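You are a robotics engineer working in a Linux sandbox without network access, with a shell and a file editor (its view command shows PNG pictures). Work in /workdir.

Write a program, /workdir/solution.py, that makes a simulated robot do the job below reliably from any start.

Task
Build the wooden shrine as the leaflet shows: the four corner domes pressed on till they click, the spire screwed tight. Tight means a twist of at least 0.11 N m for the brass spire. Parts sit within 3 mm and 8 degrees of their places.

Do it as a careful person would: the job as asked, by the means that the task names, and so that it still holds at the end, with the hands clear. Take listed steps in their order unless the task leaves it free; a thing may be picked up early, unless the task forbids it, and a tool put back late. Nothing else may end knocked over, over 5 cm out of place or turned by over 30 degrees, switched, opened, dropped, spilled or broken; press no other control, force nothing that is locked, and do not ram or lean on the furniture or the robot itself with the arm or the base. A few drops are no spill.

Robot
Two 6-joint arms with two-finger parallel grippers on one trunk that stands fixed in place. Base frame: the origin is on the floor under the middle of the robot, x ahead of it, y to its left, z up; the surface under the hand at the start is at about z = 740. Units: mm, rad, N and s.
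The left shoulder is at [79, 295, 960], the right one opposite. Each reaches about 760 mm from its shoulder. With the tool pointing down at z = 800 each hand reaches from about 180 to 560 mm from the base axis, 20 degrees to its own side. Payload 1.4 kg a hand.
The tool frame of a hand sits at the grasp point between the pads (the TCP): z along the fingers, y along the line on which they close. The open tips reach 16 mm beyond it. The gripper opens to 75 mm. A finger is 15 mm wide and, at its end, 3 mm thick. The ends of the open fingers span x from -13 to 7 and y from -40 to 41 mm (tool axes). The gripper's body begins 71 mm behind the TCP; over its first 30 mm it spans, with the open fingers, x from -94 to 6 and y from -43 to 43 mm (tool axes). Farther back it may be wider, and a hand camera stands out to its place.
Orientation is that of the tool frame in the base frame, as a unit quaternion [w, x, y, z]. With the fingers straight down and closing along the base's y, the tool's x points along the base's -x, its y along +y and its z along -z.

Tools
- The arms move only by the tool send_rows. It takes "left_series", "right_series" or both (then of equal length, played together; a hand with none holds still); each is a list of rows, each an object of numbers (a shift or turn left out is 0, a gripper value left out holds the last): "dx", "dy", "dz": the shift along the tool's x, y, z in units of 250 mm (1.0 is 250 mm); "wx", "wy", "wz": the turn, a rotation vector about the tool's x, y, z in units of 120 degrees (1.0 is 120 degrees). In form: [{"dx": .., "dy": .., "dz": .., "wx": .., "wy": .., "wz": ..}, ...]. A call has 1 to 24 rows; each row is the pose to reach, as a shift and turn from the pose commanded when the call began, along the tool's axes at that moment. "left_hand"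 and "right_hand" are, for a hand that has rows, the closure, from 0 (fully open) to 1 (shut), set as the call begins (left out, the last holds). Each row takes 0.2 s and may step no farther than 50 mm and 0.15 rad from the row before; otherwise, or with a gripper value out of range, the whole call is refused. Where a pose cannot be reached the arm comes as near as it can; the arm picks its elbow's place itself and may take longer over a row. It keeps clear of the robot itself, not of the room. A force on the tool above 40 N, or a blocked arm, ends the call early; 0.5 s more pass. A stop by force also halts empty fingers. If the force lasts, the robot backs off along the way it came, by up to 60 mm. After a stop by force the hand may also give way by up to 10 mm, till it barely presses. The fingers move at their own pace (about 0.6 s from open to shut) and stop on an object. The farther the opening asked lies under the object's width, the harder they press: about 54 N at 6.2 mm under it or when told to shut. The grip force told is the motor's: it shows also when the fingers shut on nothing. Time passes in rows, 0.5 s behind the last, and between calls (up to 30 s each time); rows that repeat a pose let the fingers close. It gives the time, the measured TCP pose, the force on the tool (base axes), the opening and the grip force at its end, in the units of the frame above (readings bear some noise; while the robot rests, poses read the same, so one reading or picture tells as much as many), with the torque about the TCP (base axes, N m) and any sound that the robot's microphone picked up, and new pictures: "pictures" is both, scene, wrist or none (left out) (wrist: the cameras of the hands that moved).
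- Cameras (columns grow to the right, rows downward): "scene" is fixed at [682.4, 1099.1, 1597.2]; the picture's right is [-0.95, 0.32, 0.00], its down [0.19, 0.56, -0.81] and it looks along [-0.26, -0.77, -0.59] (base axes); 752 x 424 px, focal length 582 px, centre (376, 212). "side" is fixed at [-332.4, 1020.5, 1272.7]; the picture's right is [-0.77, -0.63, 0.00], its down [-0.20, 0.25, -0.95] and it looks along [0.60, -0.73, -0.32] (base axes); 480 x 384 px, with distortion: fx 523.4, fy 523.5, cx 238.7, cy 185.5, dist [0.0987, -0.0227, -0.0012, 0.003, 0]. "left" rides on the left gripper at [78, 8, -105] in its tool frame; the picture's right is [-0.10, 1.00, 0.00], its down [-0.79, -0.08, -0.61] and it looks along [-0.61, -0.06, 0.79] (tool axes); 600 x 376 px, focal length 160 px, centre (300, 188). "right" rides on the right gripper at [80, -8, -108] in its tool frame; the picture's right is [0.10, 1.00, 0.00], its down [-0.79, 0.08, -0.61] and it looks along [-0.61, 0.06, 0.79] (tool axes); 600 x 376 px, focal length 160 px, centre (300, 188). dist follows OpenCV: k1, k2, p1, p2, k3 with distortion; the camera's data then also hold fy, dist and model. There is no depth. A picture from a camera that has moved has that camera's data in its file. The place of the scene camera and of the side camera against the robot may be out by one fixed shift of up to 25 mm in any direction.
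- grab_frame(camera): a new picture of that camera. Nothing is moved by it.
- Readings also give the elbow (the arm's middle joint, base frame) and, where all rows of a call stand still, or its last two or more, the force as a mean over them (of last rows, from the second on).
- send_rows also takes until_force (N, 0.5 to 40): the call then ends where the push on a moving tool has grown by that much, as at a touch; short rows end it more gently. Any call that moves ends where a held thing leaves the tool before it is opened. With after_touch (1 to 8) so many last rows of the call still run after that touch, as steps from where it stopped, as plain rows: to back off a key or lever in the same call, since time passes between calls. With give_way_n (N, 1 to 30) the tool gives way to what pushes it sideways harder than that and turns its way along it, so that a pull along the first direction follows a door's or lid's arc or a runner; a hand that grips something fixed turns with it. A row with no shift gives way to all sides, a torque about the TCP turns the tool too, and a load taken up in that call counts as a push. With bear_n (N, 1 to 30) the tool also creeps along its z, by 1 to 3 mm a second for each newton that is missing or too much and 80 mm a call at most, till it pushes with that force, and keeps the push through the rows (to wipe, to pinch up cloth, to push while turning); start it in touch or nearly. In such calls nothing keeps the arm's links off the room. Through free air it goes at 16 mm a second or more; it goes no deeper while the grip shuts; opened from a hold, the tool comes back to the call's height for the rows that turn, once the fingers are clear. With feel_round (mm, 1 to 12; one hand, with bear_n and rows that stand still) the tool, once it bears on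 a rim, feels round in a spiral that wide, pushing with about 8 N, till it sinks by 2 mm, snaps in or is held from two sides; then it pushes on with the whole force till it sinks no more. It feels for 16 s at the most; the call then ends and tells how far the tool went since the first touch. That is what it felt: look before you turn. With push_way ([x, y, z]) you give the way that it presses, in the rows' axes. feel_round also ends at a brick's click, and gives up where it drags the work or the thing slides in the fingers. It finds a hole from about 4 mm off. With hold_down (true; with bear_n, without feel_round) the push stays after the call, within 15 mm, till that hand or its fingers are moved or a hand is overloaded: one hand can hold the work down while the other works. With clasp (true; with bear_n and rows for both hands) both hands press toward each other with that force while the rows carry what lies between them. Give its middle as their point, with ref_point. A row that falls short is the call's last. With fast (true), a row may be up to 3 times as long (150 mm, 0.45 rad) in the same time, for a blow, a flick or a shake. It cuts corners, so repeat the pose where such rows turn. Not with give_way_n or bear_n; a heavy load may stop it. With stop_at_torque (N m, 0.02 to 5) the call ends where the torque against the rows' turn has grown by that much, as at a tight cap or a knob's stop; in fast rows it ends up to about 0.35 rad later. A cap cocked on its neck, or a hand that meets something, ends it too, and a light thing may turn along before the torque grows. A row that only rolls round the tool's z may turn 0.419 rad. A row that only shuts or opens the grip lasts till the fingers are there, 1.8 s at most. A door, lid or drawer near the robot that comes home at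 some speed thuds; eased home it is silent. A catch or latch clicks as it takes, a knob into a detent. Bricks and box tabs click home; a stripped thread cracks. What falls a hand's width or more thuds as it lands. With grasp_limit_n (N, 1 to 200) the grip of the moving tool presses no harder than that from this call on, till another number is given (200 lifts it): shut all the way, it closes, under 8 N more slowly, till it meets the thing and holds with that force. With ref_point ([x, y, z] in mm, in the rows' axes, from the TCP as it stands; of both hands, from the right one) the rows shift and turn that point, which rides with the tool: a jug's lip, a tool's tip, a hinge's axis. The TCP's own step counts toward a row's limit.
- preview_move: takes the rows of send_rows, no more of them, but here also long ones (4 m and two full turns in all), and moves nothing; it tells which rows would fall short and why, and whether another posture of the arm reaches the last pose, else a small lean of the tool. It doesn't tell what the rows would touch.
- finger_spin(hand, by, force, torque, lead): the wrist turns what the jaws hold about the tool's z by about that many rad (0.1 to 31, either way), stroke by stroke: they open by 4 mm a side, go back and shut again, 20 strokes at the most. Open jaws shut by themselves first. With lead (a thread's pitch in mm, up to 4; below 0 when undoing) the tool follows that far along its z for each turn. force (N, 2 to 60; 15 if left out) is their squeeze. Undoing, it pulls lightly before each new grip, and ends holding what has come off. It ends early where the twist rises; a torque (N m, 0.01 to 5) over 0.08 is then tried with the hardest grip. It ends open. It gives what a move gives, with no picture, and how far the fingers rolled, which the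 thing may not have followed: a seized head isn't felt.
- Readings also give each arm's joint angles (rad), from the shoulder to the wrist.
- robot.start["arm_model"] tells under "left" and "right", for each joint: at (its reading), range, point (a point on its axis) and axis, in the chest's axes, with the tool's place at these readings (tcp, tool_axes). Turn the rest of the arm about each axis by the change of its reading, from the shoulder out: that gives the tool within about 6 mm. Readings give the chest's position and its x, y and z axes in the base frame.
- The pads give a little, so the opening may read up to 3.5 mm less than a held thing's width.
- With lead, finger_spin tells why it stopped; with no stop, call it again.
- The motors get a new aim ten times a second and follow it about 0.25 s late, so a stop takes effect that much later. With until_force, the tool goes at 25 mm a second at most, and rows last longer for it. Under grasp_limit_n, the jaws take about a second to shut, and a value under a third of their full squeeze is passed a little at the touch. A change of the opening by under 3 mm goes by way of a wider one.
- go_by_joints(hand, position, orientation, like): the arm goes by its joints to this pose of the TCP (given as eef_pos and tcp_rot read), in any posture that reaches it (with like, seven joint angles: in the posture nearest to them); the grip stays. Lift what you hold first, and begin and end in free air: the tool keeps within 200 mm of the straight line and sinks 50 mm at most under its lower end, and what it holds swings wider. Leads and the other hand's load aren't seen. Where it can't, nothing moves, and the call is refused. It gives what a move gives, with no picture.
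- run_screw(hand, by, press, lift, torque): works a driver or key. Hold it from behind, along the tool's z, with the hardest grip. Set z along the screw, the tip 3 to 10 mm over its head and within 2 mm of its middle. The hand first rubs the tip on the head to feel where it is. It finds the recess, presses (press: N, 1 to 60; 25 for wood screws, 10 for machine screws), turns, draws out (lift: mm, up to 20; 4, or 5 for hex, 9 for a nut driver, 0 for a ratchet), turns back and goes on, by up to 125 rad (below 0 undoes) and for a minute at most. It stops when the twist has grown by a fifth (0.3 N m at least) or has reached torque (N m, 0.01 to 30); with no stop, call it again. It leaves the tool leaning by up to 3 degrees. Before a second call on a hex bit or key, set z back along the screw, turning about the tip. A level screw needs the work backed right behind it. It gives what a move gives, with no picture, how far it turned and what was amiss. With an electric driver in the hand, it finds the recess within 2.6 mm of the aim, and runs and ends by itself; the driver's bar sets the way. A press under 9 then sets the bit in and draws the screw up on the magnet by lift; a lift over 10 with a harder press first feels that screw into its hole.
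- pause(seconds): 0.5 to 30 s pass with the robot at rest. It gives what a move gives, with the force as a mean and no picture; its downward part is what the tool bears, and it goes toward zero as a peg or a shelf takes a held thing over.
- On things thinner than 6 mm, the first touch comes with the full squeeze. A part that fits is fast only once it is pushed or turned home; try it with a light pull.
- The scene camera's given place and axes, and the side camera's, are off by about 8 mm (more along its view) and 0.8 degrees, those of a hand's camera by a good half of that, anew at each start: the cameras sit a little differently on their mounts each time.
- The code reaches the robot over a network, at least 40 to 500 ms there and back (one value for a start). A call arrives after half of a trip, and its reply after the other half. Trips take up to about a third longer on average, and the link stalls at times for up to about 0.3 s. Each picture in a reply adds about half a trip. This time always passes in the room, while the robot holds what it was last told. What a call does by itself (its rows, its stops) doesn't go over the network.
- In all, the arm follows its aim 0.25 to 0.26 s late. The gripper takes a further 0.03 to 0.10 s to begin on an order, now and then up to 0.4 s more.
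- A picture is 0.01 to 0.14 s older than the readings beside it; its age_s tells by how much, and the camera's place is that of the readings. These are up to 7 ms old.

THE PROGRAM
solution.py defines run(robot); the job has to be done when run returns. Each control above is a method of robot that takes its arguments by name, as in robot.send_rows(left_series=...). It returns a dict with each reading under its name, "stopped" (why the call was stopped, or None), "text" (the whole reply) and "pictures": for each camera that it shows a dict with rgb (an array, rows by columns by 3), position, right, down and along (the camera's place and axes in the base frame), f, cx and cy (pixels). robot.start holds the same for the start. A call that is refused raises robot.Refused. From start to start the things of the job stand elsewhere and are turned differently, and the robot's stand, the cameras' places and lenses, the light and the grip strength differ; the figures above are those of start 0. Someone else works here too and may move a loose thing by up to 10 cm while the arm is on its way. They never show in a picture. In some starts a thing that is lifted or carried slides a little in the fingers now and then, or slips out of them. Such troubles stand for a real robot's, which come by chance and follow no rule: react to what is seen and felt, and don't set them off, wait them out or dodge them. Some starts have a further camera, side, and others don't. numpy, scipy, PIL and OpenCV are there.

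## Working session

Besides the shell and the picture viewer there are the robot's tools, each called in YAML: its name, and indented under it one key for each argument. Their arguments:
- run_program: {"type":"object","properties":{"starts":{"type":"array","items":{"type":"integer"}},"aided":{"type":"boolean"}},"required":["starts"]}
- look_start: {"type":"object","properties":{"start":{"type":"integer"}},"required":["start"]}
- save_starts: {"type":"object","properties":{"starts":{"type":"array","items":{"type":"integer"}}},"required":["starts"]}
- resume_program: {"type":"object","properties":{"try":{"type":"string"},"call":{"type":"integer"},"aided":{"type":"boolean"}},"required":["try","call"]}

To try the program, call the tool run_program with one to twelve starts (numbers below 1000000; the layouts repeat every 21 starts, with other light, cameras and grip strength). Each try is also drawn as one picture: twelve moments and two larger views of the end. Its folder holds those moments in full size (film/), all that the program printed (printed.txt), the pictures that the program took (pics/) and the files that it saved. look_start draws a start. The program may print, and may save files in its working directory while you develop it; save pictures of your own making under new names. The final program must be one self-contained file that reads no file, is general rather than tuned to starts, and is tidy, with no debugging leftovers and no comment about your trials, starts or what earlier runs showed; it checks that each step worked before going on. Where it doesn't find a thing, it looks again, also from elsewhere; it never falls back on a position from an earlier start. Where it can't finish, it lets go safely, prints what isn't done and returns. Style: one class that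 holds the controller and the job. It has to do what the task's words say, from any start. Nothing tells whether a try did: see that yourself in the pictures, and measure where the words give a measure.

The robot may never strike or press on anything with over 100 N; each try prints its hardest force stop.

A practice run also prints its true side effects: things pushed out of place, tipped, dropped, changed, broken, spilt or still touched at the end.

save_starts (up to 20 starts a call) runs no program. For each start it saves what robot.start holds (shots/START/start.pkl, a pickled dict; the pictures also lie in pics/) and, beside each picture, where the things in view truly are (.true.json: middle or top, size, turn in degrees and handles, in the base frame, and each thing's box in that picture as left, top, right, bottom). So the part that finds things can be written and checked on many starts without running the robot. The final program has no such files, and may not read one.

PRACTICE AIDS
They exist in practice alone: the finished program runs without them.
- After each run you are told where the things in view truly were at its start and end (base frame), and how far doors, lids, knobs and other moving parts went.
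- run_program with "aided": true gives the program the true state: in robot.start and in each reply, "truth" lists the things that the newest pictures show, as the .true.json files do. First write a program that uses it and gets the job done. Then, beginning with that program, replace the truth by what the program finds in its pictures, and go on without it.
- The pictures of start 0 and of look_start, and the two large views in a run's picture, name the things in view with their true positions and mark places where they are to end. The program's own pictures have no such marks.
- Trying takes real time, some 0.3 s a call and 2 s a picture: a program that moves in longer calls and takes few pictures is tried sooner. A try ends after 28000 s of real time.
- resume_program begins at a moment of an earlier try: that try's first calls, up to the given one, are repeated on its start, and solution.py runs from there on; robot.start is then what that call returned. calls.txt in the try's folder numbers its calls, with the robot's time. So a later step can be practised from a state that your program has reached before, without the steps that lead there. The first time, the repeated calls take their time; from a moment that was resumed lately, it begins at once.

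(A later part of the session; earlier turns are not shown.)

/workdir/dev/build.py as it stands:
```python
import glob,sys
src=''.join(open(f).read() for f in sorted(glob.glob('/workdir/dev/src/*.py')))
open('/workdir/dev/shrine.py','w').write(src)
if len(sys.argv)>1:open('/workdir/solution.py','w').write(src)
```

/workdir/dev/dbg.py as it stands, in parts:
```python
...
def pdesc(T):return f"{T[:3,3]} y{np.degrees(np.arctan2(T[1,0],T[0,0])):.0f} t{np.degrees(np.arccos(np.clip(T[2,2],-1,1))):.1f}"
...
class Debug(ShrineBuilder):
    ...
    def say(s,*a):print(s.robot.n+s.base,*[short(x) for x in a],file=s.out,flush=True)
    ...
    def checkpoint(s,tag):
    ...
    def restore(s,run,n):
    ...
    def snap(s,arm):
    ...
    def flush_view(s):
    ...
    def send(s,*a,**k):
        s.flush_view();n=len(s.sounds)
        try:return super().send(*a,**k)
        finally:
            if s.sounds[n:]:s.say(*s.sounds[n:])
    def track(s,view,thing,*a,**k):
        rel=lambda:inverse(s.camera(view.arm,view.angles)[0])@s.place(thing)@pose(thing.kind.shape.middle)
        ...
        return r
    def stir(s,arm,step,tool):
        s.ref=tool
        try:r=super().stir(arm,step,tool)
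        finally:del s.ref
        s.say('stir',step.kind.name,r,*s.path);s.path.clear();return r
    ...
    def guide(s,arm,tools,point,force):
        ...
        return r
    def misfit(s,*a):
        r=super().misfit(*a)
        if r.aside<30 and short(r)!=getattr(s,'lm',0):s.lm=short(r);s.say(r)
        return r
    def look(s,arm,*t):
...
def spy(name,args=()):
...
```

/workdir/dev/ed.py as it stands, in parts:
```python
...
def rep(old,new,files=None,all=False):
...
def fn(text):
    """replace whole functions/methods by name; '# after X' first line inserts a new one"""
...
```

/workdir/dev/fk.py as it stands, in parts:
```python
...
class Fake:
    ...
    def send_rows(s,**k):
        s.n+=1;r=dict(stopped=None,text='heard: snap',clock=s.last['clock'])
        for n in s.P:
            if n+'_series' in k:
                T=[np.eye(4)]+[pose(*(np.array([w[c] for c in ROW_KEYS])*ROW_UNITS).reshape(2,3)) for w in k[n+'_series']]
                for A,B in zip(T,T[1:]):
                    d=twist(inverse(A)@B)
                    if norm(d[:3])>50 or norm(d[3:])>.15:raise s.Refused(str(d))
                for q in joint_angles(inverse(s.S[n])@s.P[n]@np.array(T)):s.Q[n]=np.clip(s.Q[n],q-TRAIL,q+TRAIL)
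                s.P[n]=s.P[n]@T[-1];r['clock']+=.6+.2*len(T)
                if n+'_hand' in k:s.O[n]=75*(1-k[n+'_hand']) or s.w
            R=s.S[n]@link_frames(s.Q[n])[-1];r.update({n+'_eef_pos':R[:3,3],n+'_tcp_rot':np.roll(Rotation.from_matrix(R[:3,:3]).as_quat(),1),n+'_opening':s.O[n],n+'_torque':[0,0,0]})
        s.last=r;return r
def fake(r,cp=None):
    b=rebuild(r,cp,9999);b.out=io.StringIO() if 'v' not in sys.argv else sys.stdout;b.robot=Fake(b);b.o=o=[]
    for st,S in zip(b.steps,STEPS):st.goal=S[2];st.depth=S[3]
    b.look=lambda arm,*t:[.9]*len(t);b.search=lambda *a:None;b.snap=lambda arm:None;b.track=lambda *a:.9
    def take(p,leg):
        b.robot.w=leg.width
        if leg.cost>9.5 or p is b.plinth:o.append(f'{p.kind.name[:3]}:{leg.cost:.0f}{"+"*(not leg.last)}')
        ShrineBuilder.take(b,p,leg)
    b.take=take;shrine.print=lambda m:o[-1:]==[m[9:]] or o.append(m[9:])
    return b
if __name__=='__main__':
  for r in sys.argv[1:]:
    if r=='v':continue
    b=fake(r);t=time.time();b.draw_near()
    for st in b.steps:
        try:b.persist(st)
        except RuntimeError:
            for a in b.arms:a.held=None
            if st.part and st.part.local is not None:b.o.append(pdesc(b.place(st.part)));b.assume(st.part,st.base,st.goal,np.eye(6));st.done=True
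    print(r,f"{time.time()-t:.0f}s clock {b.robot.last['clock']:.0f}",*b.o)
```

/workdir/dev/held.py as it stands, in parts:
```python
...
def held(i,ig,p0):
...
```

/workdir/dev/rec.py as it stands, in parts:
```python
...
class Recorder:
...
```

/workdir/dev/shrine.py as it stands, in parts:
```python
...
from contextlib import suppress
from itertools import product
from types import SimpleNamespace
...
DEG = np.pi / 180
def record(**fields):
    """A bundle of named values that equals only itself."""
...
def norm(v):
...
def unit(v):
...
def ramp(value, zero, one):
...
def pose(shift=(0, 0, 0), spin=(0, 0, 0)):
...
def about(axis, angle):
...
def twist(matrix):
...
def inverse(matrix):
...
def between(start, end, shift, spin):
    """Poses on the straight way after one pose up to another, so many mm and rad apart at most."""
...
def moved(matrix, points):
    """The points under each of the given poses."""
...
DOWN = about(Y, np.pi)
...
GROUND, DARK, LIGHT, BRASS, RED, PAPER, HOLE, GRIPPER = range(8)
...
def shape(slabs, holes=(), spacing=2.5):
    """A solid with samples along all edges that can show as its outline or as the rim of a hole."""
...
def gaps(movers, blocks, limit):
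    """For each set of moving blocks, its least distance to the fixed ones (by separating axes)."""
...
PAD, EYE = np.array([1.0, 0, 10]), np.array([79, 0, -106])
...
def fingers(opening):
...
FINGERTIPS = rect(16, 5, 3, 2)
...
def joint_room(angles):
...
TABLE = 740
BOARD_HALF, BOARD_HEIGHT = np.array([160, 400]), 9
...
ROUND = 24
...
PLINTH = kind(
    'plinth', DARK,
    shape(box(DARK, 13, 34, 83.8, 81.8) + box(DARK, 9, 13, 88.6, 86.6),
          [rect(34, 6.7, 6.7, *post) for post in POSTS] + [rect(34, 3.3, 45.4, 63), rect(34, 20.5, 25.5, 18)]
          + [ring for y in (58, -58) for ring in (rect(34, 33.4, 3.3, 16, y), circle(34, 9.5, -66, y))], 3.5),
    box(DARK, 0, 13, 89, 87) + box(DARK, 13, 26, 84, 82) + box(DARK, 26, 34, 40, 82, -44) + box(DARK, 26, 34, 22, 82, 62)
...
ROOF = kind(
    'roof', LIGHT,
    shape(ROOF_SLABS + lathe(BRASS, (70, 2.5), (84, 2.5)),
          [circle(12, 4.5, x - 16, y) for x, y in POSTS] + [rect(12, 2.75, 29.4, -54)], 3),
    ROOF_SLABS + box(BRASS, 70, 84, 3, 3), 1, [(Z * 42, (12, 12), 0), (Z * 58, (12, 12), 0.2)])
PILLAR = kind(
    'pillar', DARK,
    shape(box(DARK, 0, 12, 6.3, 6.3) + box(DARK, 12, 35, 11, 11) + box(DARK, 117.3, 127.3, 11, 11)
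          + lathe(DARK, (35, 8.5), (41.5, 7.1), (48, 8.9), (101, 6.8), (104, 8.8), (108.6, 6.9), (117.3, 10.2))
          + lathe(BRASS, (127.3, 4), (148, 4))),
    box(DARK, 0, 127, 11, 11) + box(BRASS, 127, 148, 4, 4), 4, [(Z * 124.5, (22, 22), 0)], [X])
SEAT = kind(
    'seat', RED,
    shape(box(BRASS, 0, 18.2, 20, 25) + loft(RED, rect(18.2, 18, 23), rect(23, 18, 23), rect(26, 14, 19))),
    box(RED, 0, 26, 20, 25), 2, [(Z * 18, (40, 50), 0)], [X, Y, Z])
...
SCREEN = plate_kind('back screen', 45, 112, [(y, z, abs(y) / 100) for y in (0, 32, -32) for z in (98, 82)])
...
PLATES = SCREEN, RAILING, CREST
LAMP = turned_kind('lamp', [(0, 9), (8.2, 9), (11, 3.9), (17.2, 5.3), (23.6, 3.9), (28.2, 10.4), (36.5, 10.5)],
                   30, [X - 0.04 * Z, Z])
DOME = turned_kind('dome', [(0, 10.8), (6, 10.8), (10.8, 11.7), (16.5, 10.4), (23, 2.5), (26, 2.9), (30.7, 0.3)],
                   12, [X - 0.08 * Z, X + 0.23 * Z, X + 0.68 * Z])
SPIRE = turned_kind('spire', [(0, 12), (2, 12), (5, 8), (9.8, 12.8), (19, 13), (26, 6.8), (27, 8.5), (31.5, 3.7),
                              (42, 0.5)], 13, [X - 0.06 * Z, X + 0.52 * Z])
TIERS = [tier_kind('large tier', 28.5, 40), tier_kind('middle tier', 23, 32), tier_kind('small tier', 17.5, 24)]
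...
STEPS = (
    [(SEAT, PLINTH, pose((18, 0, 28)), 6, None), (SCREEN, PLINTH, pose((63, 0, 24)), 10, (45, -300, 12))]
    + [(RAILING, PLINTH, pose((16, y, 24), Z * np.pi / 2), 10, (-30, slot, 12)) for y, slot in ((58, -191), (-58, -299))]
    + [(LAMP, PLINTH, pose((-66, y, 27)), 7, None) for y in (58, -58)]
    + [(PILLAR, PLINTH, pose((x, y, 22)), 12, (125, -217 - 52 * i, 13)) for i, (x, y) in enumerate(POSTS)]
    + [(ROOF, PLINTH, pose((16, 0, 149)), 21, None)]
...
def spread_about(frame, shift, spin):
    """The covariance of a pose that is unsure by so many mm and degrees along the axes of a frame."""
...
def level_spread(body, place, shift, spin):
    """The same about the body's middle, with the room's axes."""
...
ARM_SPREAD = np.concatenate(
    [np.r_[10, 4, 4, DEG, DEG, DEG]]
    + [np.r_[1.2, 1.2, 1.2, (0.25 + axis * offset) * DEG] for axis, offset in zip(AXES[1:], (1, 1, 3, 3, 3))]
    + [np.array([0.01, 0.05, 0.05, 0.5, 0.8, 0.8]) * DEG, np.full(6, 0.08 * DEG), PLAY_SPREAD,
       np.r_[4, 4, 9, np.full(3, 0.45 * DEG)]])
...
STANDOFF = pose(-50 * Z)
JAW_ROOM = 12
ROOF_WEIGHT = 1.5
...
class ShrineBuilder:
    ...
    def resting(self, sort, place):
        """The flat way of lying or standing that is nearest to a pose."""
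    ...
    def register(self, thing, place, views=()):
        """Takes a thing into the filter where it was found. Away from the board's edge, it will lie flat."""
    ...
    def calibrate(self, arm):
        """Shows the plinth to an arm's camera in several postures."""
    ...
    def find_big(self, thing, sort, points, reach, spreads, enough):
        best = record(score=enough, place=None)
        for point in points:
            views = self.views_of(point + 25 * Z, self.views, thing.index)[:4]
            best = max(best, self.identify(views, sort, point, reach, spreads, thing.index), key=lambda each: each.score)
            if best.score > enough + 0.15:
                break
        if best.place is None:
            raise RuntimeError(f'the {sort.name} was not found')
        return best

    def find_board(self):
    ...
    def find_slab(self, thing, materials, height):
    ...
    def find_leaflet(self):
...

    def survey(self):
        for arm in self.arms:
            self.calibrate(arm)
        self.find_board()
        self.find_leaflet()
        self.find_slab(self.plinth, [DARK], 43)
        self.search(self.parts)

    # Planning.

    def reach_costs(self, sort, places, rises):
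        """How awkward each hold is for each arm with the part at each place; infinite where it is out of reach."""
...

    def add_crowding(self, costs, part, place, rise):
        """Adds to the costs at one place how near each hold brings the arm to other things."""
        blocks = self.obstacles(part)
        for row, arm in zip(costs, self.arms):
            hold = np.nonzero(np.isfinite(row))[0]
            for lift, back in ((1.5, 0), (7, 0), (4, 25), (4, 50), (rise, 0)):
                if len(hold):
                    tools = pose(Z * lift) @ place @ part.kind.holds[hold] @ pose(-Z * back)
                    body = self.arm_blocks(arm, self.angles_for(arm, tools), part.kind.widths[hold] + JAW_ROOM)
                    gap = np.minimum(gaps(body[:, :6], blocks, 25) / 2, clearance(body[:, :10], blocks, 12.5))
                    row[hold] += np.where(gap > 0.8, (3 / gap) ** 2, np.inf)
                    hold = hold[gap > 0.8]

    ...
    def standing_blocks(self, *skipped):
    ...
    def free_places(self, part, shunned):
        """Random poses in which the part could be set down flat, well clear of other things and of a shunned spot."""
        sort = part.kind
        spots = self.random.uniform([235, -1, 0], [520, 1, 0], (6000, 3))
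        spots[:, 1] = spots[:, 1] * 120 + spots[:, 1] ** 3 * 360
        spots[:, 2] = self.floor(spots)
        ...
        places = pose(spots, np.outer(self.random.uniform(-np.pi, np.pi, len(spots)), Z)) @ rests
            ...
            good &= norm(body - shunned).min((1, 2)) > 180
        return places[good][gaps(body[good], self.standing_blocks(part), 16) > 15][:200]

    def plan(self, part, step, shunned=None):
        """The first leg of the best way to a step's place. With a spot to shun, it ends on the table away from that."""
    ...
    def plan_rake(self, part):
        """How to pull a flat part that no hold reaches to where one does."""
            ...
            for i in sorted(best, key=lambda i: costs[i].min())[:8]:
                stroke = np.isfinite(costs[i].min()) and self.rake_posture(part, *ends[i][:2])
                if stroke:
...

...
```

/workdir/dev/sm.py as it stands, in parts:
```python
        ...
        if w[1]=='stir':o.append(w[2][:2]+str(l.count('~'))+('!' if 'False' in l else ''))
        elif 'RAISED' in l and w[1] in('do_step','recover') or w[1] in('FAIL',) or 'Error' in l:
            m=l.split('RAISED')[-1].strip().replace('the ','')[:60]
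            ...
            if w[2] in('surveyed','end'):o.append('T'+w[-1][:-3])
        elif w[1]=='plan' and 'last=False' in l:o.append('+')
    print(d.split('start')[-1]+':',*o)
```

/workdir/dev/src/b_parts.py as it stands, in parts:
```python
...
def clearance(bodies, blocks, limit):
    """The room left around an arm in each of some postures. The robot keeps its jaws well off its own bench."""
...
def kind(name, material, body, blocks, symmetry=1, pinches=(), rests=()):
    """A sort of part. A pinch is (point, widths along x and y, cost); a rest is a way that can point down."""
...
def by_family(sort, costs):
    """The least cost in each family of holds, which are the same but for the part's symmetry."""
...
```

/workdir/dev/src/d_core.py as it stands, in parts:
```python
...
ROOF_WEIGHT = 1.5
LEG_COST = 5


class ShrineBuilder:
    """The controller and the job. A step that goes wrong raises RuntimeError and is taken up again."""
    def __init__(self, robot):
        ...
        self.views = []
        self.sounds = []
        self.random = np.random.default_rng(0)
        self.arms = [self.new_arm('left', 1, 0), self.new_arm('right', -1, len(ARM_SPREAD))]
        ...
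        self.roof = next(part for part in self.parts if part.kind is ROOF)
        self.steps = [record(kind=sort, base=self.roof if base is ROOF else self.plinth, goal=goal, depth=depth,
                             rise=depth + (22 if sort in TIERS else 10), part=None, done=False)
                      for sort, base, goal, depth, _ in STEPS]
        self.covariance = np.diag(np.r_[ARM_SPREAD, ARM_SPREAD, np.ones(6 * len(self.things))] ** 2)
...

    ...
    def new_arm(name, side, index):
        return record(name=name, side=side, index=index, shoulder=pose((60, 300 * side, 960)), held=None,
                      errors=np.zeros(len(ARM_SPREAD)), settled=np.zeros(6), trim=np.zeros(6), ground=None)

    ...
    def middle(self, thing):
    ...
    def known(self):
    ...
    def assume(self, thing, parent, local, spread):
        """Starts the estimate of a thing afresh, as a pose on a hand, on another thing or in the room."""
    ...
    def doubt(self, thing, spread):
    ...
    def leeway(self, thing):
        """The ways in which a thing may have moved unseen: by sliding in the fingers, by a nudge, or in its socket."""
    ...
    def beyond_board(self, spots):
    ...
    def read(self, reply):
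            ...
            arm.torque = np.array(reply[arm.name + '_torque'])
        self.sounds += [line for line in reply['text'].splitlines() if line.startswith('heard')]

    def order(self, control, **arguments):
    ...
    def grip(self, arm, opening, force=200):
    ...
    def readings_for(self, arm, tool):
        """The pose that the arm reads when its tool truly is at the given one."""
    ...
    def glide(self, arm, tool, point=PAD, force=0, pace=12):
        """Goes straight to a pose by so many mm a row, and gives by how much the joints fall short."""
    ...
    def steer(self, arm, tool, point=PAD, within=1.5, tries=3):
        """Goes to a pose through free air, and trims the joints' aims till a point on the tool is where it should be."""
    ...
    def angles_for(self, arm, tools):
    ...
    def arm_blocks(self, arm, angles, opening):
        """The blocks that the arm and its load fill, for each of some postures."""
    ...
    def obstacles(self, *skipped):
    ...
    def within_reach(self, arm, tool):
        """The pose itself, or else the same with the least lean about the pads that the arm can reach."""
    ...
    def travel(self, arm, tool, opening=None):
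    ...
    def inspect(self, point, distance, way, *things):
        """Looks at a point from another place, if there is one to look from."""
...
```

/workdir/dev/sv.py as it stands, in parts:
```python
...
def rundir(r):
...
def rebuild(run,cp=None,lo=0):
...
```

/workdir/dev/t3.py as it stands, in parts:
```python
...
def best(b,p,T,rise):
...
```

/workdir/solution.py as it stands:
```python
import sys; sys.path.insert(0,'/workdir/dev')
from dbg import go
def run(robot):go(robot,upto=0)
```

```bash
cd /workdir/dev; cat > src/g_handle.py <<'E'

    # Handling.

    def forget(self, part):
        for arm in self.arms:
            arm.held = None if arm.held is part else arm.held
        part.last_seen = (None, self.place(part)) if part.parent in self.arms else (part.parent, part.local)
        part.parent = part.local = None

    def lose(self, part, why):
        self.forget(part)
        raise RuntimeError(f'the {part.kind.name} {why}')

    def confirm(self, arm, part, needed=0.36):
        if (self.look(arm, part)[0] or 0) < needed * (0.5 if part.kind in PLATES else 1) and part is not self.plinth:
            self.lose(part, 'is not where it was')

    def check_grip(self, arm):
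        if arm.opening < 0.6 * arm.leg.width - 1.5:
            self.lose(arm.held, 'is not in the fingers')

    def approach(self, arm, part, local, opening):
        """Brings the tool to a pose near a part, and makes sure by sight that the part is still there."""
        expected = self.middle(part)
        self.travel(arm, self.place(part) @ local, opening)
        self.confirm(arm, part)
        shift = norm(self.middle(part) - expected)
        if shift > 15:
            raise RuntimeError(f'the {part.kind.name} has been moved')
        arm.engaged = True
        if shift > 4:
            self.glide(arm, self.within_reach(arm, self.place(part) @ local))

    def take(self, part, leg, room=JAW_ROOM):
        arm = leg.arm
        arm.leg, leg.source, leg.tries, leg.clicks = leg, (part.parent, part.local), 0, self.clicks
        self.approach(arm, part, leg.hold @ STANDOFF, leg.width + room)
        self.steer(arm, self.place(part) @ leg.hold @ pose(-(14 if part is self.plinth else 7) * Z), within=3, tries=2)
        self.confirm(arm, part, 0.2)
        self.steer(arm, self.place(part) @ leg.hold, tries=4)
        self.grip(arm, 0)
        if arm.opening < 0.6 * leg.width - 1.5:
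            raise RuntimeError(f'the fingers have missed the {part.kind.name}')
        offset = twist(pose(-PAD) @ inverse(self.tool(arm)) @ self.place(part) @ leg.hold @ pose(PAD)) * [1, 0, 1, 0, 1, 0]
        self.assume(part, arm, pose(PAD + offset[:3], offset[3:]) @ pose(-PAD) @ inverse(leg.hold), 0)
        rock = 2 if part.kind.symmetry == ROUND else 0.5
        self.doubt(part, spread_about(inverse(part.local) @ pose(PAD), (1, 0.4, 1), (rock, 1 + rock / 2, rock)))
        arm.held = part

    def lift(self, arm, height):
        self.steer(arm, self.within_reach(arm, pose(height * Z) @ self.tool(arm)), within=4, tries=2)
        self.check_grip(arm)
        self.look(arm, arm.held)

    def let_go(self, arm, base):
        """Eases off, opens the fingers and draws back."""
        part = arm.held
        self.glide(arm, self.tool(arm), force=0.5 + ROOF_WEIGHT * (part is self.roof))
        place = self.place(part)
        self.assume(part, base, inverse(self.place(base)) @ place, level_spread(part.kind.shape, place, 2, 3))
        arm.held = None
        self.grip(arm, arm.leg.width + JAW_ROOM)
        self.draw_back(arm)

    def draw_back(self, arm):
        arm.engaged = False
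        self.glide(arm, self.within_reach(arm, pose(4 * Z) @ self.tool(arm) @ STANDOFF), pace=9)

    def set_down(self, arm):
        part, place = arm.held, arm.leg.goal
        self.travel(arm, pose(22 * Z) @ place @ inverse(part.local))
        self.look(arm, part)
        self.check_grip(arm)
        tool, point = place @ inverse(part.local), moved(part.local, part.kind.shape.middle)
        self.steer(arm, pose(7 * Z) @ tool, point, 2)
        self.glide(arm, pose(-2 * Z) @ tool, point, 1, 3)
        self.let_go(arm, None)
        self.register(part, self.resting(part.kind, part.local))
        self.confirm(arm, part)

    def misfit(self, part, step):
        """How far a part is from a step's place: sideways, upward, and by angle. Also the place itself."""
        local = inverse(self.place(step.base)) @ self.place(part)
        goals = step.goal @ about(Z, np.arange(step.kind.symmetry) * 2 * np.pi / step.kind.symmetry)
        goal = max(goals, key=lambda goal: (goal * local)[:3, :3].sum())
        shift = moved(local, step.kind.shape.middle) - moved(goal, step.kind.shape.middle)
        angle = twist(inverse(goal) @ local)[3:5 if step.kind.symmetry == ROUND else 6]
        return record(aside=norm(shift[:2]), above=shift[2], angle=norm(angle) / DEG, goal=goal)

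    def over_socket(self, arm, height):
        """The tool's pose with the held part so high over its place."""
        return self.place(arm.leg.step.base) @ pose(Z * height) @ arm.leg.goal @ inverse(arm.held.local)

    def line_up(self, arm, clear):
        """Brings the held part by sight to just over its socket, by way of a height at which it is clear of it."""
        part, step = arm.held, arm.leg.step
        for number, height in enumerate((clear, step.depth + 5, step.depth + 5, None)):
            self.look(arm, part, step.base)
            self.check_grip(arm)
            miss = self.place(part)[:3, 3] - (self.over_socket(arm, step.depth + 5) @ part.local)[:3, 3]
            if number and norm(miss * [1, 1, 0.25]) < 0.3 + 1.2 * number:
                return
            if height:
                self.steer(arm, self.within_reach(arm, self.over_socket(arm, height)), part.local[:3, 3], 1.2)
        raise RuntimeError(f'the {part.kind.name} cannot be lined up')

    def sink(self, arm, tool):
        """Lowers a part that has entered its socket for as long as it follows, and gives the height that is left."""
        part, step = arm.held, arm.leg.step
        point, up = part.local[:3, 3], self.place(step.base)[:3, 2]
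        before = step.depth
        while True:
            height = (moved(self.tool(arm), point) - moved(tool, point)) @ up
            if height > before - 3 or before < step.depth and height < 3:
                return height
            if part.kind in TIERS and height < step.depth - 8 <= before:
                self.grip(arm, 0, LOOSE_GRIP)
            self.glide(arm, pose(up * (height - 9 if height > 11 else -1)) @ tool, point, 1, 4)
            before = height

    def stir(self, arm, tool):
        """Lowers the held part. Where it stalls it is circled, leaning into its socket. Tells if it has gone in."""
        step, point = arm.leg.step, arm.held.local[:3, 3]
        foot, up = moved(tool, point), self.place(step.base)[:3, 2]
        lean = 0 if step.kind is ROOF else -2.5 if step.kind in (*TIERS, DOME, SPIRE) else 2.5
        enough = step.depth - 9 if step.kind in TIERS else 3
        sight = unit(foot - moved(tool, EYE)) * [1, 1, 0]
        centre, phase, radius = np.zeros(3), self.random.uniform(0, 2 * np.pi), 1 if step.kind is ROOF else 2.2
        self.glide(arm, pose(up * (step.depth - 4)) @ tool, point, 0.3, 3)
        for half in range(5):
            height = self.sink(arm, tool)
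            if height < enough:
                return True
            inside, start = height < step.depth - 3, moved(self.tool(arm), point)
            angles = (half + np.arange(1, 8)[:, None] / 7) * np.pi
            ways = (X * np.cos(angles + phase) + Y * np.sin(angles + phase)) * ramp(angles, 0, 1.2)
            shifts = (ways + 0.5 * np.outer(ways @ sight, sight)) * (1.5 if inside else radius)
            spins = np.cross(Z, ways) * (1 if inside else lean) + Z * np.sin(2.3 * angles)
            offsets = pose(foot + centre + shifts + up * min(height - 1, step.depth), spins * DEG) @ pose(-foot)
            self.guide(arm, offsets @ tool, point, 3 if step.kind is DOME else 1.5 + inside * half / 2)
            end = moved(self.tool(arm), point)
            centre -= 0.4 * (end - foot - 0.6 * shifts[-1]) * [1, 1, 0]
            radius = min(radius * np.clip((2 + 0.7 * half) / (norm((end - start)[:2]) + 0.1), 0.7, 1.3), 4.5)
        return self.sink(arm, tool) < enough

    def insert(self, arm):
        """Comes to the held part's place from the roomiest side, and works the part in."""
        part, step = arm.held, arm.leg.step
        clear = step.depth + (18 if part.kind in TIERS else 6)
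        tools = pose(12 * np.array([0 * X, X, -X, Y, -Y])) @ self.within_reach(arm, self.over_socket(arm, clear + 14))
        room = gaps(self.arm_blocks(arm, self.angles_for(arm, tools), arm.opening), self.obstacles(), 9)
        self.travel(arm, tools[room.argmax()])
        for attempt in range(4):
            self.line_up(arm, clear)
            if self.stir(arm, pose(self.random.normal(0, (0.4, 0.4, 0)) * attempt) @ self.over_socket(arm, 0)):
                return self.leave_fitted(arm)
            self.doubt(part, self.leeway(part) * 0.15 ** 2)
            self.lift(arm, clear + 7 - self.misfit(part, step).above)
        raise RuntimeError(f'the {part.kind.name} does not go in')

    def leave_fitted(self, arm):
        """Lets go of a part in its socket and checks that it stays. A dome is first pressed till it clicks."""
        part, step = arm.held, arm.leg.step
        for force in (5, 8) if part.kind is DOME else ():
            if self.clicks <= arm.leg.clicks:
                self.glide(arm, self.over_socket(arm, -1), part.local[:3, 3], force)
        self.look(arm, part, step.base)
        self.let_go(arm, step.base)
        self.assume(part, step.base, self.misfit(part, step).goal, spread_about(np.eye(4), 0.7, 1))
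        self.confirm(arm, part)

    def deliver(self, arm):
        """Ends the leg of a held part. After repeated setbacks, the part goes back to where it was taken from."""
        leg = arm.leg
        leg.tries += 1
        if leg.tries > PATIENCE:
            base, leg.goal = leg.source
            leg.step = base and record(kind=arm.held.kind, base=base, goal=leg.goal, depth=10)
        if leg.step:
            self.insert(arm)
        else:
            self.set_down(arm)

    def carry(self, part, leg):
        part.failures += 0.5
        self.take(part, leg)
        self.lift(leg.arm, 24)
        self.deliver(leg.arm)
        part.failures -= 0.5

    def reseat(self, step):
        """Pinches a fitted part once more, to set it straight or to press it home."""
        leg = self.plan(step.part, step)
        if leg is None:
            raise RuntimeError(f'the fitted {step.kind.name} is out of reach')
        self.take(step.part, leg, JAW_ROOM * (2 if step.kind is SCREEN else 1))
        leg.goal = self.misfit(step.part, step).goal
        self.steer(leg.arm, self.over_socket(leg.arm, 0), tries=1)
        self.leave_fitted(leg.arm)

    def rake(self, part, stroke):
        """Sets a fingertip on a flat part, pulls it along, and looks where it has got to."""
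        arm, local = stroke.arm, inverse(self.place(part)) @ stroke.tool
        self.approach(arm, part, inverse(self.place(part)) @ pose(25 * Z) @ stroke.tool, 0)
        tool = pose(moved(self.place(part) @ local, stroke.point) - moved(stroke.tool, stroke.point)) @ stroke.tool
        self.steer(arm, pose(7 * Z) @ tool, stroke.point, 3)
        for shift, force in ((-Z, 1), (-Z, 3), (stroke.way - Z, 3), (stroke.way, 0), (stroke.way + 25 * Z, 0)):
            self.glide(arm, pose(shift) @ tool, stroke.point, force, 5)
        arm.engaged = False
        part.local = stroke.place
        self.forget(part)
        self.search([part])

    def plan_strokes(self, part):
        """The arm, the hold and the range of turns about the spire's axis that suit best."""
        costs = self.hold_costs(part, self.place(part), 5).reshape(2, ROUND, -1)
        worst = np.maximum.accumulate([np.roll(costs, count, 1) for count in range(11)])[1:]
        worst += 9 / np.arange(1, 11)[:, None, None, None]
        count, number, hold = np.unravel_index(worst.argmin(), (10, 2, len(SPIRE.holds)))
        if np.isinf(worst.min()):
            raise RuntimeError('the spire cannot be turned')
        return self.arms[number], SPIRE.holds[hold], (count + 1) * 15 * DEG

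    def screw(self, step):
        """Turns the spire stroke by stroke till the twist is well over what the same turn takes with open fingers."""
        part = step.part
        arm, hold, stroke = self.plan_strokes(part)
        turns = np.linspace(0, -stroke, 2 * int(stroke / 0.18) + 3)[1:].reshape(-1, 2)

        def roll(angles):
            lead = pose(0.5 * (moved(arm.aim, PAD) - moved(arm.reading, PAD)))
            self.send(arm, [lead @ self.readings_for(arm, tool) for tool in self.place(part) @ about(Z, angles) @ hold])
            return arm.torque[2]

        self.approach(arm, part, hold @ STANDOFF, 44)
        self.steer(arm, self.place(part) @ hold)
        tight = np.median([roll(angles) for angles in turns]) + TIGHT_TWIST
        stalls = 0
        for _ in range(int(1.5 * THREAD / stroke) + 2):
            roll(turns.ravel()[::-1])
            self.look(arm, part, self.roof)
            self.steer(arm, self.place(part) @ hold, within=1.2)
            self.grip(arm, 0)
            if arm.opening < 15:
                self.lose(part, 'is not in the fingers')
            for angles in turns:
                step.turned += stroke / len(turns)
                if roll(angles) > tight:
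                    stalls += 1 if step.turned < 0.8 * THREAD else 3
                    break
            self.grip(arm, 44)
            if stalls >= 3:
                return self.draw_back(arm)
        raise RuntimeError('the spire does not come tight')
E
cat > src/h_job.py <<'E'

    # The job.

    def rehearse(self, place):
        """How awkward the steps would be with the plinth at this pose, wherever the loose parts may lie."""
        kept = [(thing, thing.parent, thing.local) for thing in self.things]
        for part in self.parts:
            part.local = part.local if part.parent else None
        self.plinth.local, total = place, 0
        for part, step in zip(self.parts, self.steps):
            sort, target = part.kind, self.place(step.base) @ step.goal
            costs = self.reach_costs(sort, target[None], step.depth + 6)[0]
            if sort.symmetry < ROUND:
                self.add_crowding(costs, part, target, step.depth + 6)
            if part.parent:
                costs = by_family(sort, costs) + by_family(sort, self.hold_costs(part, self.place(part), 20))
            else:
                costs = costs[:, (target @ sort.holds)[:, 2, 2] < -0.72]
            total += np.clip(costs.min() - 3, 0, 8 if sort is PILLAR else 40)
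            part.parent, part.local = step.base, step.goal
        for thing, parent, local in kept:
            thing.parent, thing.local = parent, local
        return total

    def in_the_way(self, place):
        """The things that the plinth would meet as it slides to a pose."""
        body = moved(pose(6 * Z) @ between(self.plinth.local, place, 15, 0.15), PLINTH.blocks)
        return [thing for thing in self.known() if thing is not self.plinth
                and gaps(body, moved(self.place(thing), thing.kind.blocks), 10).min() < (4 if thing is self.board else 9)]

    def choose_site(self):
        """The pose for the plinth, within a short slide of where it stands, at which the steps are easiest."""
        start = self.plinth.local
        options = [(self.rehearse(start) - LEG_COST, start)]
        shifts = [0 * X, *moved(about(Z, np.arange(90, 271, 45) * DEG), 42 * X)]
        for shift, yaw in product(shifts, (0, -12, 12, -24, 24)) if options[0][0] > 0 else ():
            place = pose(shift) @ start @ about(Z, yaw * DEG)
            blockers = self.in_the_way(place)
            if self.board not in blockers and self.beyond_board(moved(place, PLINTH.blocks)).max() < 5:
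                options.append((self.rehearse(place) + abs(yaw) / 12 + 4 * len(blockers), place))
        return min(options, key=lambda option: option[0])[1]

    def lay_aside(self, part, spot):
        leg = self.plan(part, self.steps[self.parts.index(part)], spot)
        if leg is None:
            raise RuntimeError(f'the {part.kind.name} cannot be laid aside')
        self.carry(part, leg)

    def slide_plinth(self, place):
        if len(between(self.plinth.local, place, 8, 0.08)) > 1:
            for part in self.in_the_way(place):
                if part in self.parts:
                    self.lay_aside(part, place[:3, 3])
            start, leg = self.plinth.local, self.plan(self.plinth, record(base=None, goal=place, depth=0))
            if leg is None:
                raise RuntimeError('the plinth is out of reach')
            self.take(self.plinth, leg)
            try:
                self.steer(leg.arm, place @ inverse(start) @ self.tool(leg.arm), within=4)
            finally:
                leg.arm.trim = np.zeros(6)
                self.let_go(leg.arm, None)
                self.register(self.plinth, self.plinth.local, [self.snap(leg.arm)])

    def make_room(self, part):
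        """Brings a part within reach, by pulling it nearer or by laying aside the fewest parts that are in the way."""
        stroke = part.parent is None and part.kind in (SEAT, *TIERS) and self.plan_rake(part)
        if stroke:
            return self.rake(part, stroke)
        spot = self.middle(part)
        others = [other for other in self.parts if other is not part and other.local is not None
                  and other.parent in (None, self.board) and other.kind not in PLATES]
        others = sorted(others, key=lambda other: norm(self.middle(other) - spot))[:5]
        group = min((group for count in range(5) for group in combinations(others, count)),
                    key=lambda group: self.hold_costs(part, self.place(part), 20, *group).min() + LEG_COST * len(group))
        if not group:
            self.lose(part, 'is out of reach')
        for other in group:
            self.lay_aside(other, spot)

    def choose(self, step):
        """The free part of the step's kind that is nearest to its place. A missing one is searched for."""
        used = [other.part for other in self.steps if other.done]
        free = [part for part in self.parts if part.kind is step.kind and part not in used]
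        if all(part.local is None for part in free):
            self.search(free[:1])
        free = [part for part in free if part.local is not None]
        if not free:
            raise RuntimeError(f'the {step.kind.name} is nowhere to be seen')
        return min(free, key=lambda part: norm(self.place(part)[:3, 3] - (self.place(step.base) @ step.goal)[:3, 3]))

    def do_step(self, step):
        """Brings a part to the step's place, in as many legs as it takes, till it is seen to sit there."""
        for _ in range(7):
            part = step.part = self.choose(step)
            miss = self.misfit(part, step)
            if miss.aside < 2.8 and abs(miss.above) < 2.5 and miss.angle < 7:
                self.assume(part, step.base, miss.goal, spread_about(np.eye(4), 0.4, 0.3))
                if step.kind is SPIRE:
                    self.screw(step)
                step.done = True
                return
            leg = self.plan(part, step)
            if leg:
                self.carry(part, leg)
            else:
                self.make_room(part)
        raise RuntimeError(f'the {step.kind.name} does not sit right')

    def fasten_domes(self):
        """Presses the fitted domes once more, the latest first, while one has not clicked or has popped off again."""
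        fitted = [step for step in self.steps if step.kind is DOME and step.done]
        for step in fitted[::-1]:
            if self.clicks < len(fitted):
                self.persist(self.reseat, step, attempts=2)

    def review(self):
        """Looks at the fitted parts from two sides. The step of one that has left its place is open again."""
        fitted = [step for step in self.steps if step.done and step.kind is not ROOF]
        things = self.plinth, *[step.part for step in fitted]
        scores = [self.inspect(self.middle(self.plinth) + 80 * Z, 270, (-0.8, side, 0.7), *things)[1:] for side in (0.6, -0.6)]
        for step, marks in zip(fitted, zip(*scores)):
            if max((mark for mark in marks if mark is not None), default=1) < 0.12:
                step.done = False
                self.forget(step.part)

    def free_hands(self):
        """Ends what the hands were doing when a setback came."""
        for arm in self.arms:
            if arm.held:
                self.grip(arm, 0)
                self.check_grip(arm)
                self.deliver(arm)
            elif arm.engaged:
                self.grip(arm, max(arm.opening, arm.leg.width + JAW_ROOM if arm.leg else 0))
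                self.draw_back(arm)

    def persist(self, task, *arguments, attempts=8):
        """Takes a task up again after each setback, and tells whether it has been done."""
        for _ in range(attempts):
            try:
                self.free_hands()
                lost = [part for part in self.parts if part.last_seen is not None]
                if lost:
                    self.search(lost)
                task(*arguments)
                return True
            except RuntimeError as setback:
                print(f'Setback: {setback}.')
        return False

    def survey(self):
        return (all(self.persist(self.calibrate, arm, attempts=3) for arm in self.arms)
                and self.persist(self.find_board, attempts=4) and self.persist(self.find_leaflet, attempts=4)
                and self.persist(self.find_slab, self.plinth, [DARK], 43, attempts=4)
                and self.persist(self.search, self.parts, attempts=3))

    def build_storey(self, steps):
        """Does steps in their order. A small part that fails gets a second turn after the others."""
        for _ in range(2):
            for step in steps:
                if not step.done and not self.persist(self.do_step, step) and step.kind in (ROOF, *TIERS):
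                    return False
                if step.kind is DOME:
                    self.fasten_domes()
            self.persist(self.review, attempts=2)
            if all(step.done for step in steps):
                return True
        return False

    def build(self):
        if not self.survey():
            return
        self.persist(self.slide_plinth, self.choose_site(), attempts=4)
        screen, roof = (next(step for step in self.steps if step.kind is sort) for sort in (SCREEN, ROOF))
        if self.build_storey(self.steps[:self.steps.index(roof)]):
            self.persist(self.reseat, screen, attempts=2)
            self.build_storey(self.steps)
            for _ in range(2):
                self.fasten_domes()

    def finish(self):
        """Puts back what is still held, takes the hands clear and tells what is not done."""
        for arm in self.arms:
            if arm.held:
                arm.leg.tries = PATIENCE
        for arm in self.arms:
            if not self.persist(self.park, arm, attempts=3) and arm.held:
                with suppress(RuntimeError):
                    self.let_go(arm, None)
        left = [f'the {step.kind.name} is not fitted' for step in self.steps if not step.done]
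        if self.clicks < sum(step.done for step in self.steps if step.kind is DOME):
            left.append('not every dome has clicked on')
        print('Not done: ' + '; '.join(left) + '.' if left else 'The shrine is built.')


def run(robot):
    builder = ShrineBuilder(robot)
    try:
        builder.build()
    finally:
        builder.finish()
E
python3 - <<'E'
from ed import *
rep("from itertools import product","from itertools import combinations, product")
rep("        self.sounds = []\n","        self.clicks = 0\n")
rep("""        self.sounds += [line for line in reply['text'].splitlines() if line.startswith('heard')]
""","""        self.clicks += sum(line.count('snap') - line.count('pop') for line in reply['text'].splitlines()
                           if line.startswith('heard'))
""")
rep("""goal=goal, depth=depth,
                             rise=depth + (22 if sort in TIERS else 10), part=None, done=False)
                      for sort""","""goal=goal, depth=depth,
                             part=None, done=False, turned=0) for sort""")
rep("""held=None,
                      errors=np.zeros(len(ARM_SPREAD)), settled=np.zeros(6), trim=np.zeros(6), ground=None)""","""held=None, leg=None,
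                      errors=np.zeros(len(ARM_SPREAD)), settled=np.zeros(6), trim=np.zeros(6), ground=None, engaged=False)""")
rep("LEG_COST = 5\n","""LOOSE_GRIP = 5
THREAD, TIGHT_TWIST = 6 * np.pi, 0.24
LEG_COST = 5
PATIENCE = 3
""")
rep("""    def add_crowding(self, costs, part, place, rise):""","""    def add_crowding(self, costs, part, place, rise, *absent):""")
rep("""        blocks = self.obstacles(part)
        for row, arm""","""        blocks = self.obstacles(part, *absent)
        for row, arm""")
rep("""
    def survey(self):
        for arm in self.arms:
            self.calibrate(arm)
        self.find_board()
        self.find_leaflet()
        self.find_slab(self.plinth, [DARK], 43)
        self.search(self.parts)
""","")
fn('''
    def hold_costs(self, part, place, rise, *absent):
        costs = self.reach_costs(part.kind, place[None], rise)[0]
        self.add_crowding(costs, part, place, rise, *absent)
        return costs
@@
# delete standing_blocks
@@
    def rake_posture(self, part, tip, way, place):
        """The arm, and the pose of its shut hand, that can best lead a fingertip along a way."""
        yaws, leans, rolls = np.array(list(product(range(-180, 180, 10), range(0, 80, 5), range(-90, 91, 30)))).T * DEG
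        turns = about(Z, yaws) @ about(Y, -leans) @ DOWN @ about(Z, rolls)
        points = FINGERTIPS[moved(turns, FINGERTIPS)[..., 2].argmin(1)]
        stations = pose(tip + [0 * Z, way, 25 * Z])[:, None] @ turns @ pose(-points)
        blocks, options = self.obstacles(part), []
        for arm in self.arms:
            angles = self.angles_for(arm, stations)
            room = joint_room(angles).min(0)
            for i in np.argsort(-room)[:min((room > 0.04).sum(), 300)]:
                if clearance(self.arm_blocks(arm, angles[:, i], 0), blocks, 10).min() > 8:
                    options.append(record(arm=arm, tool=stations[0, i], point=points[i], way=way, place=place,
                                          cost=(0.25 / room[i]) ** 2 + leans[i] ** 2))
        return min(options, key=lambda option: option.cost, default=None)
''')
rep("self.rake_posture(part, *ends[i][:2])","self.rake_posture(part, *ends[i])")
rep("""        return places[good][gaps(body[good], self.standing_blocks(part), 16) > 15][:200]""","""        blocks = self.obstacles(part)
        blocks = blocks[blocks[..., 2].max(1) > TABLE + BOARD_HEIGHT + 4]
        return places[good][gaps(body[good], blocks, 16) > 15][:200]""")
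rep("""        if best.place is None:
            raise""","""        if best.place is None:
            for point in points[:2]:
                self.inspect(point + 25 * Z, 300, (-0.6, 0, 1) + self.random.normal(0, 0.3, 3))
            raise""")
D=['dbg.py']
rep("""        s.flush_view();n=len(s.sounds)
        try:return super().send(*a,**k)
        finally:
            if s.sounds[n:]:s.say(*s.sounds[n:])
""","""        s.flush_view();return super().send(*a,**k)
    def read(s,reply):
        super().read(reply)
        for l in reply['text'].splitlines():
            if l.startswith('heard'):s.say(l)
    def persist(s,task,*a,**k):
        name=task.__name__
        if name in s.stop_at or name=='do_step' and s.steps.index(a[0]) in s.stop_at:s.checkpoint('stop');raise TimeoutError('stop')
        if name in('do_step','slide_plinth','review','reseat'):
            s.robot.limit=min(s.total,s.robot.last['clock']+s.cap+250*(name=='do_step' and a[0].kind in(SPIRE,LAMP)))
            s.checkpoint({'slide_plinth':'surveyed','do_step':'step'}.get(name,name)+(f' {s.steps.index(a[0])} {a[0].kind.name}' if name in('do_step','reseat') else ''))
        if name=='park':s.robot.limit=s.robot.last['clock']+100
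        return super().persist(task,*a,**k)
    stop_at=();cap=260;total=2600
""",D)
rep("""    def stir(s,arm,step,tool):
        s.ref=tool
        try:r=super().stir(arm,step,tool)""","""    def stir(s,arm,tool):
        s.ref=tool;step=arm.leg.step;s.path.clear();s.path.append('%.1f,%.1f,%.1f'%tuple(s.place(arm.held)[:3,3]-(tool@arm.held.local)[:3,3]))
        try:r=super().stir(arm,tool)""",D)
rep("""return f"<{a.arm.name} w{a.width:.0f} c{a.cost:.1f} last={a.last} {pdesc(a.place)} lean{np.degrees(np.arccos(-(a.place@a.hold)[2,2])):.0f}>\"""","""return f"<{a.arm.name} w{a.width:.0f} c{a.cost:.1f} last={bool(a.step)} {pdesc(a.goal)} lean{np.degrees(np.arccos(-(a.goal@a.hold)[2,2])):.0f}>"
        if hasattr(a,'way'):return f'{a.arm.name} {pdesc(a.tool)} {a.way} {pdesc(a.place)}'""",D)
s=open('dbg.py').read();i=s.index('def spy(')
s=s[:i]+'''def spy(name,args=()):
    def f(s,*a,**k):
        r=getattr(ShrineBuilder,name)(s,*a,**k)
        s.say(name,*[a[i] for i in args if i<len(a)],'->',r);return r
    f.__name__=name
    if hasattr(ShrineBuilder,name):setattr(Debug,name,f)
for n,a in dict(identify=(0,1,2),register=(0,1),plan=(0,),take=(0,),follow=(1,),plan_strokes=(),plan_rake=(0,),choose_site=(),lay_aside=(0,)).items():spy(n,a)
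shrine.print=lambda *a:None
def go(robot,resume=None,stop_at=(),cap=260,total=2600,then=None):
    b=Debug(Recorder(robot));b.robot.limit=620;Debug.stop_at=stop_at;Debug.cap=cap;Debug.total=total
    shrine.print=lambda m:b.say('RAISED' if m.startswith('Setback') else 'FAIL' if m.startswith('Not') else 'OK',m.replace('Setback: ',''))
    try:
        if resume:b.restore(*resume);b.robot.limit=1e9;Debug.survey=lambda s:True
        if any(s.done for s in b.steps):Debug.choose_site=lambda s:s.plinth.local
        if then:then(b)
        else:b.build();b.finish()
    except (RuntimeError,TimeoutError) as e:print(e);b.say('FAIL',e)
    except Exception:b.say(traceback.format_exc());print(traceback.format_exc()[-300:])
    b.flush_view();b.checkpoint('end')
    print(sum(s.done for s in b.steps),b.clicks,round(time.process_time()))
'''
s=s.replace("""s.base=n
""","""s.base=n
        for a in s.arms:vars(a).setdefault('leg',None);vars(a).setdefault('engaged',False)
        for st,S in zip(s.steps,STEPS):vars(st).setdefault('turned',0);st.goal=S[2];st.depth=S[3]
""",1)
open('dbg.py','w').write(s)
s=open('fk.py').read();i=s.index('def fake(')
s=s[:i].replace("text='heard: snap'","text=''")+'''def fake(r,cp=None):
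    b=rebuild(r,cp,9999);b.out=io.StringIO() if 'v' not in sys.argv else sys.stdout;b.robot=Fake(b);b.o=o=[]
    if rundir(r)=='023_start15':b.register(b.parts[15],pose((783,286,740),Z*6*DEG))
    if rundir(r)=='023_start0':b.register(b.parts[15],pose((365,417,749),Z*-8*DEG))
    b.look=lambda arm,*t:[.9]*len(t);b.snap=lambda arm:None;b.track=lambda *a:.9;b.robot.w=20
    def search(w):
        for p in w:
            if p.last_seen:b.assume(p,*p.last_seen,np.eye(6));p.last_seen=None
    def take(p,leg,*a):
        b.robot.w=leg.width
        if leg.cost>10.5 or p is b.plinth:o.append(f'{p.kind.name[:3]}:{leg.cost:.0f}{"+"*(not leg.step)}')
        if p is b.plinth:o.append(f'{(leg.goal-p.local)[:2,3]}{twist(inverse(p.local)@leg.goal)[5]/DEG:.0f}')
        ShrineBuilder.take(b,p,leg,*a);b.clicks+=p.kind is DOME and bool(leg.step)
    def rake(p,s):o.append('RAKE');ShrineBuilder.rake(b,p,s)
    b.take=take;b.search=search;b.rake=rake;shrine.print=lambda m:o[-1:]==[m[9:]] or o.append(m[9:])
    return b
if __name__=='__main__':
  for r in sys.argv[1:]:
    if r=='v':continue
    b=fake(r);t=time.time();b.survey=lambda:True;b.o.append(f'R{b.rehearse(b.plinth.local):.0f}');b.build();b.finish()
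    print(r,f"{time.time()-t:.0f}s clock {b.robot.last['clock']:.0f}",*b.o)
'''
open('fk.py','w').write(s)
E
python3 build.py; time (echo 0 1 2 3 4 5 6 8 9 10 11 12 34 14 15 16 17 18 19 20 | xargs -n 2 -P 2 timeout 280 python3 fk.py 2>&1 | cut -c1-400)
```

```text
Still running in the background as job /tmp/bash_jobs.1000/fd859fa2796a (pid 6207).
```

```bash
cat /tmp/bash_jobs.1000/fd859fa2796a/stdout /tmp/bash_jobs.1000/fd859fa2796a/stderr
```

```text
/workdir/dev/dbg.py:21: RuntimeWarning: invalid value encountered in arccos
  if hasattr(a,'hold'):return f"<{a.arm.name} w{a.width:.0f} c{a.cost:.1f} last={bool(a.step)} {pdesc(a.goal)} lean{np.degrees(np.arccos(-(a.goal@a.hold)[2,2])):.0f}>"
0 43s clock 3771 R5 pil:11 the spire does not come tight. the spire is not in the fingers.  the spire is not fitted.
1 40s clock 3897 R0 pil:22+ pil:11 lar:11 the spire does not come tight. the spire is not in the fingers.  the spire is not fitted.
2 44s clock 3911 R0 the spire does not come tight. the spire is not in the fingers.  the spire is not fitted.
3 90s clock 3829 R40 pli:6 [0. 0.]-12 lar:13+ mid:12+ spi:12+ the spire does not come tight. the spire is not in the fingers.  the spire is not fitted.
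4 53s clock 3847 R1 pil:25+ pil:27+ pil:12 pil:12 lar:14+ the spire does not come tight. the spire is not in the fingers.  the spire is not fitted.
5 65s clock 3947 R86 sma:12+ pli:6 [-42.   0.]-24 lar:14+ the spire does not come tight. the spire is not in the fingers.  the spire is not fitted.
6 71s clock 3991 R0 dom:20+ lar:14+ RAKE mid:13+ the spire does not come tight. the spire is not in the fingers.  the spire is not fitted.
8 63s clock 3947 R1 dom:17+ dom:35+ lar:15+ the spire does not come tight. the spire is not in the fingers.  the spire is not fitted.
9 70s clock 3836 R1 roo:12+ dom:18+ spi:12+ the spire does not come tight. the spire is not in the fingers.  the spire is not fitted.
10 52s clock 3968 R0 pil:25+ lam:21+ pil:11 dom:11 RAKE the spire does not come tight. the spire is not in the fingers.  the spire is not fitted.
11 63s clock 4023 R40 pli:6 [0. 0.]-12 roo:13+ dom:22+ RAKE lar:13+ spi:17+ the spire does not come tight. the spire is not in the fingers.  the spire is not fitted.
12 76s clock 3966 R0 dom:29+ dom:17+ lar:14+ spi:11 the spire does not come tight. the spire is not in the fingers.  the spire is not fitted.
34 52s clock 3920 R0 dom:13+ lar:15+ the spire does not come tight. the spire is not in the fingers.  the spire is not fitted.
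14 53s clock 3959 R41 lam:11+ pli:6 [-29.7  29.7]0 sea:12 lam:17+ bac:11 lar:13+ the spire does not come tight. the spire is not in the fingers.  the spire is not fitted.
17 48s clock 3930 R0 lar:14+ spi:18+ the spire does not come tight. the spire is not in the fingers.  the spire is not fitted.
18 50s clock 3901 R0 lar:14+ the spire does not come tight. the spire is not in the fingers.  the spire is not fitted.
15 78s clock 4031 R83 sea:12+ dom:12+ sma:12+ pli:6 [-42.   0.]-24 lam:17+ RAKE lar:16+ the spire does not come tight. the spire is not in the fingers.  the spire is not fitted.
16 43s clock 3905 R1 bac:12 the spire does not come tight. the spire is not in the fingers.  the spire is not fitted.
19 79s clock 3842 R5 pil:26+ pil:23+ pil:12 bac:11 dom:17+ the spire does not come tight. the spire is not in the fingers.  the spire is not fitted.
20 49s clock 3935 R1 lam:11 bac:14 RAKE lar:14+ the spire does not come tight. the spire is not in the fingers.  the spire is not fitted.

real	11m5.556s
user	19m17.344s
sys	0m2.753s
```

```bash
cd /workdir/dev; python3 - <<'E'
from ed import *
fn('''
    def choose_site(self, home):
        """The pose for the plinth, within a short slide of where it first stood, at which the steps are easiest."""
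        options = [(self.rehearse(self.plinth.local) - LEG_COST, self.plinth.local)]
        shifts = [0 * X, *moved(about(Z, np.arange(90, 271, 45) * DEG), 42 * X)]
        for shift, yaw in product(shifts, (0, -12, 12, -24, 24)) if options[0][0] > 0 else ():
            place = pose(shift) @ home @ about(Z, yaw * DEG)
            blockers = self.in_the_way(place)
            if self.board not in blockers and self.beyond_board(moved(place, PLINTH.blocks)).max() < 5:
                options.append((self.rehearse(place) + abs(yaw) / 12 + 4 * len(blockers), place))
        return min(options, key=lambda option: option[0])[1]
''')
rep("""        self.persist(self.slide_plinth, self.choose_site(), attempts=4)
""","""        home = self.plinth.local
        for _ in range(2):
            self.persist(self.slide_plinth, self.choose_site(home), attempts=4)
""")
rep("Debug.choose_site=lambda s:","Debug.choose_site=lambda s,h:",['dbg.py'])
rep("np.arccos(-(a.goal@a.hold)[2,2])","np.arccos(-.99999*(a.goal@a.hold)[2,2])",['dbg.py'])
rep("n+'_torque':[0,0,0]","n+'_torque':[0,0,.5*(s.O[n]<30)]",['fk.py'])
rep("    def misfit(s,*a):","""    def screw(s,step):
        s.tq=[]
        try:return super().screw(step)
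        finally:s.say('screw',step.turned,*s.tq);del s.tq
    def misfit(s,*a):""",['dbg.py'])
rep("s.flush_view();return super().send(*a,**k)","""s.flush_view();super().send(*a,**k)
        if hasattr(s,'tq'):s.tq.append('|' if len(a)>2 else '%.0f'%(100*a[0].torque[2]))""",['dbg.py'])
rep("w[1] in('do_step','recover') or","w[1]=='RAISED' or",['sm.py'])
rep("        elif w[1]=='plan' and","""        elif w[1]=='heard:':o.append(''.join(x[0].upper() for x in w[2:]))
        elif w[1] in('plan_rake','OK'):o.append(w[1])
        elif w[1]=='screw':o.append('screw'+w[2])
        elif w[1]=='plan' and""",['sm.py'])
E
python3 build.py; python3 fk.py 3; cat > runner.py <<'E'
import sys; sys.path.insert(0,'/workdir/dev')
from dbg import go
def run(robot):go(robot,cap=260)
E
cp runner.py ../solution.py
```

```text
3 60s clock 614 R40 pli:6 [0. 0.]-12 lar:13+ mid:12+ spi:12+ e is built.
```

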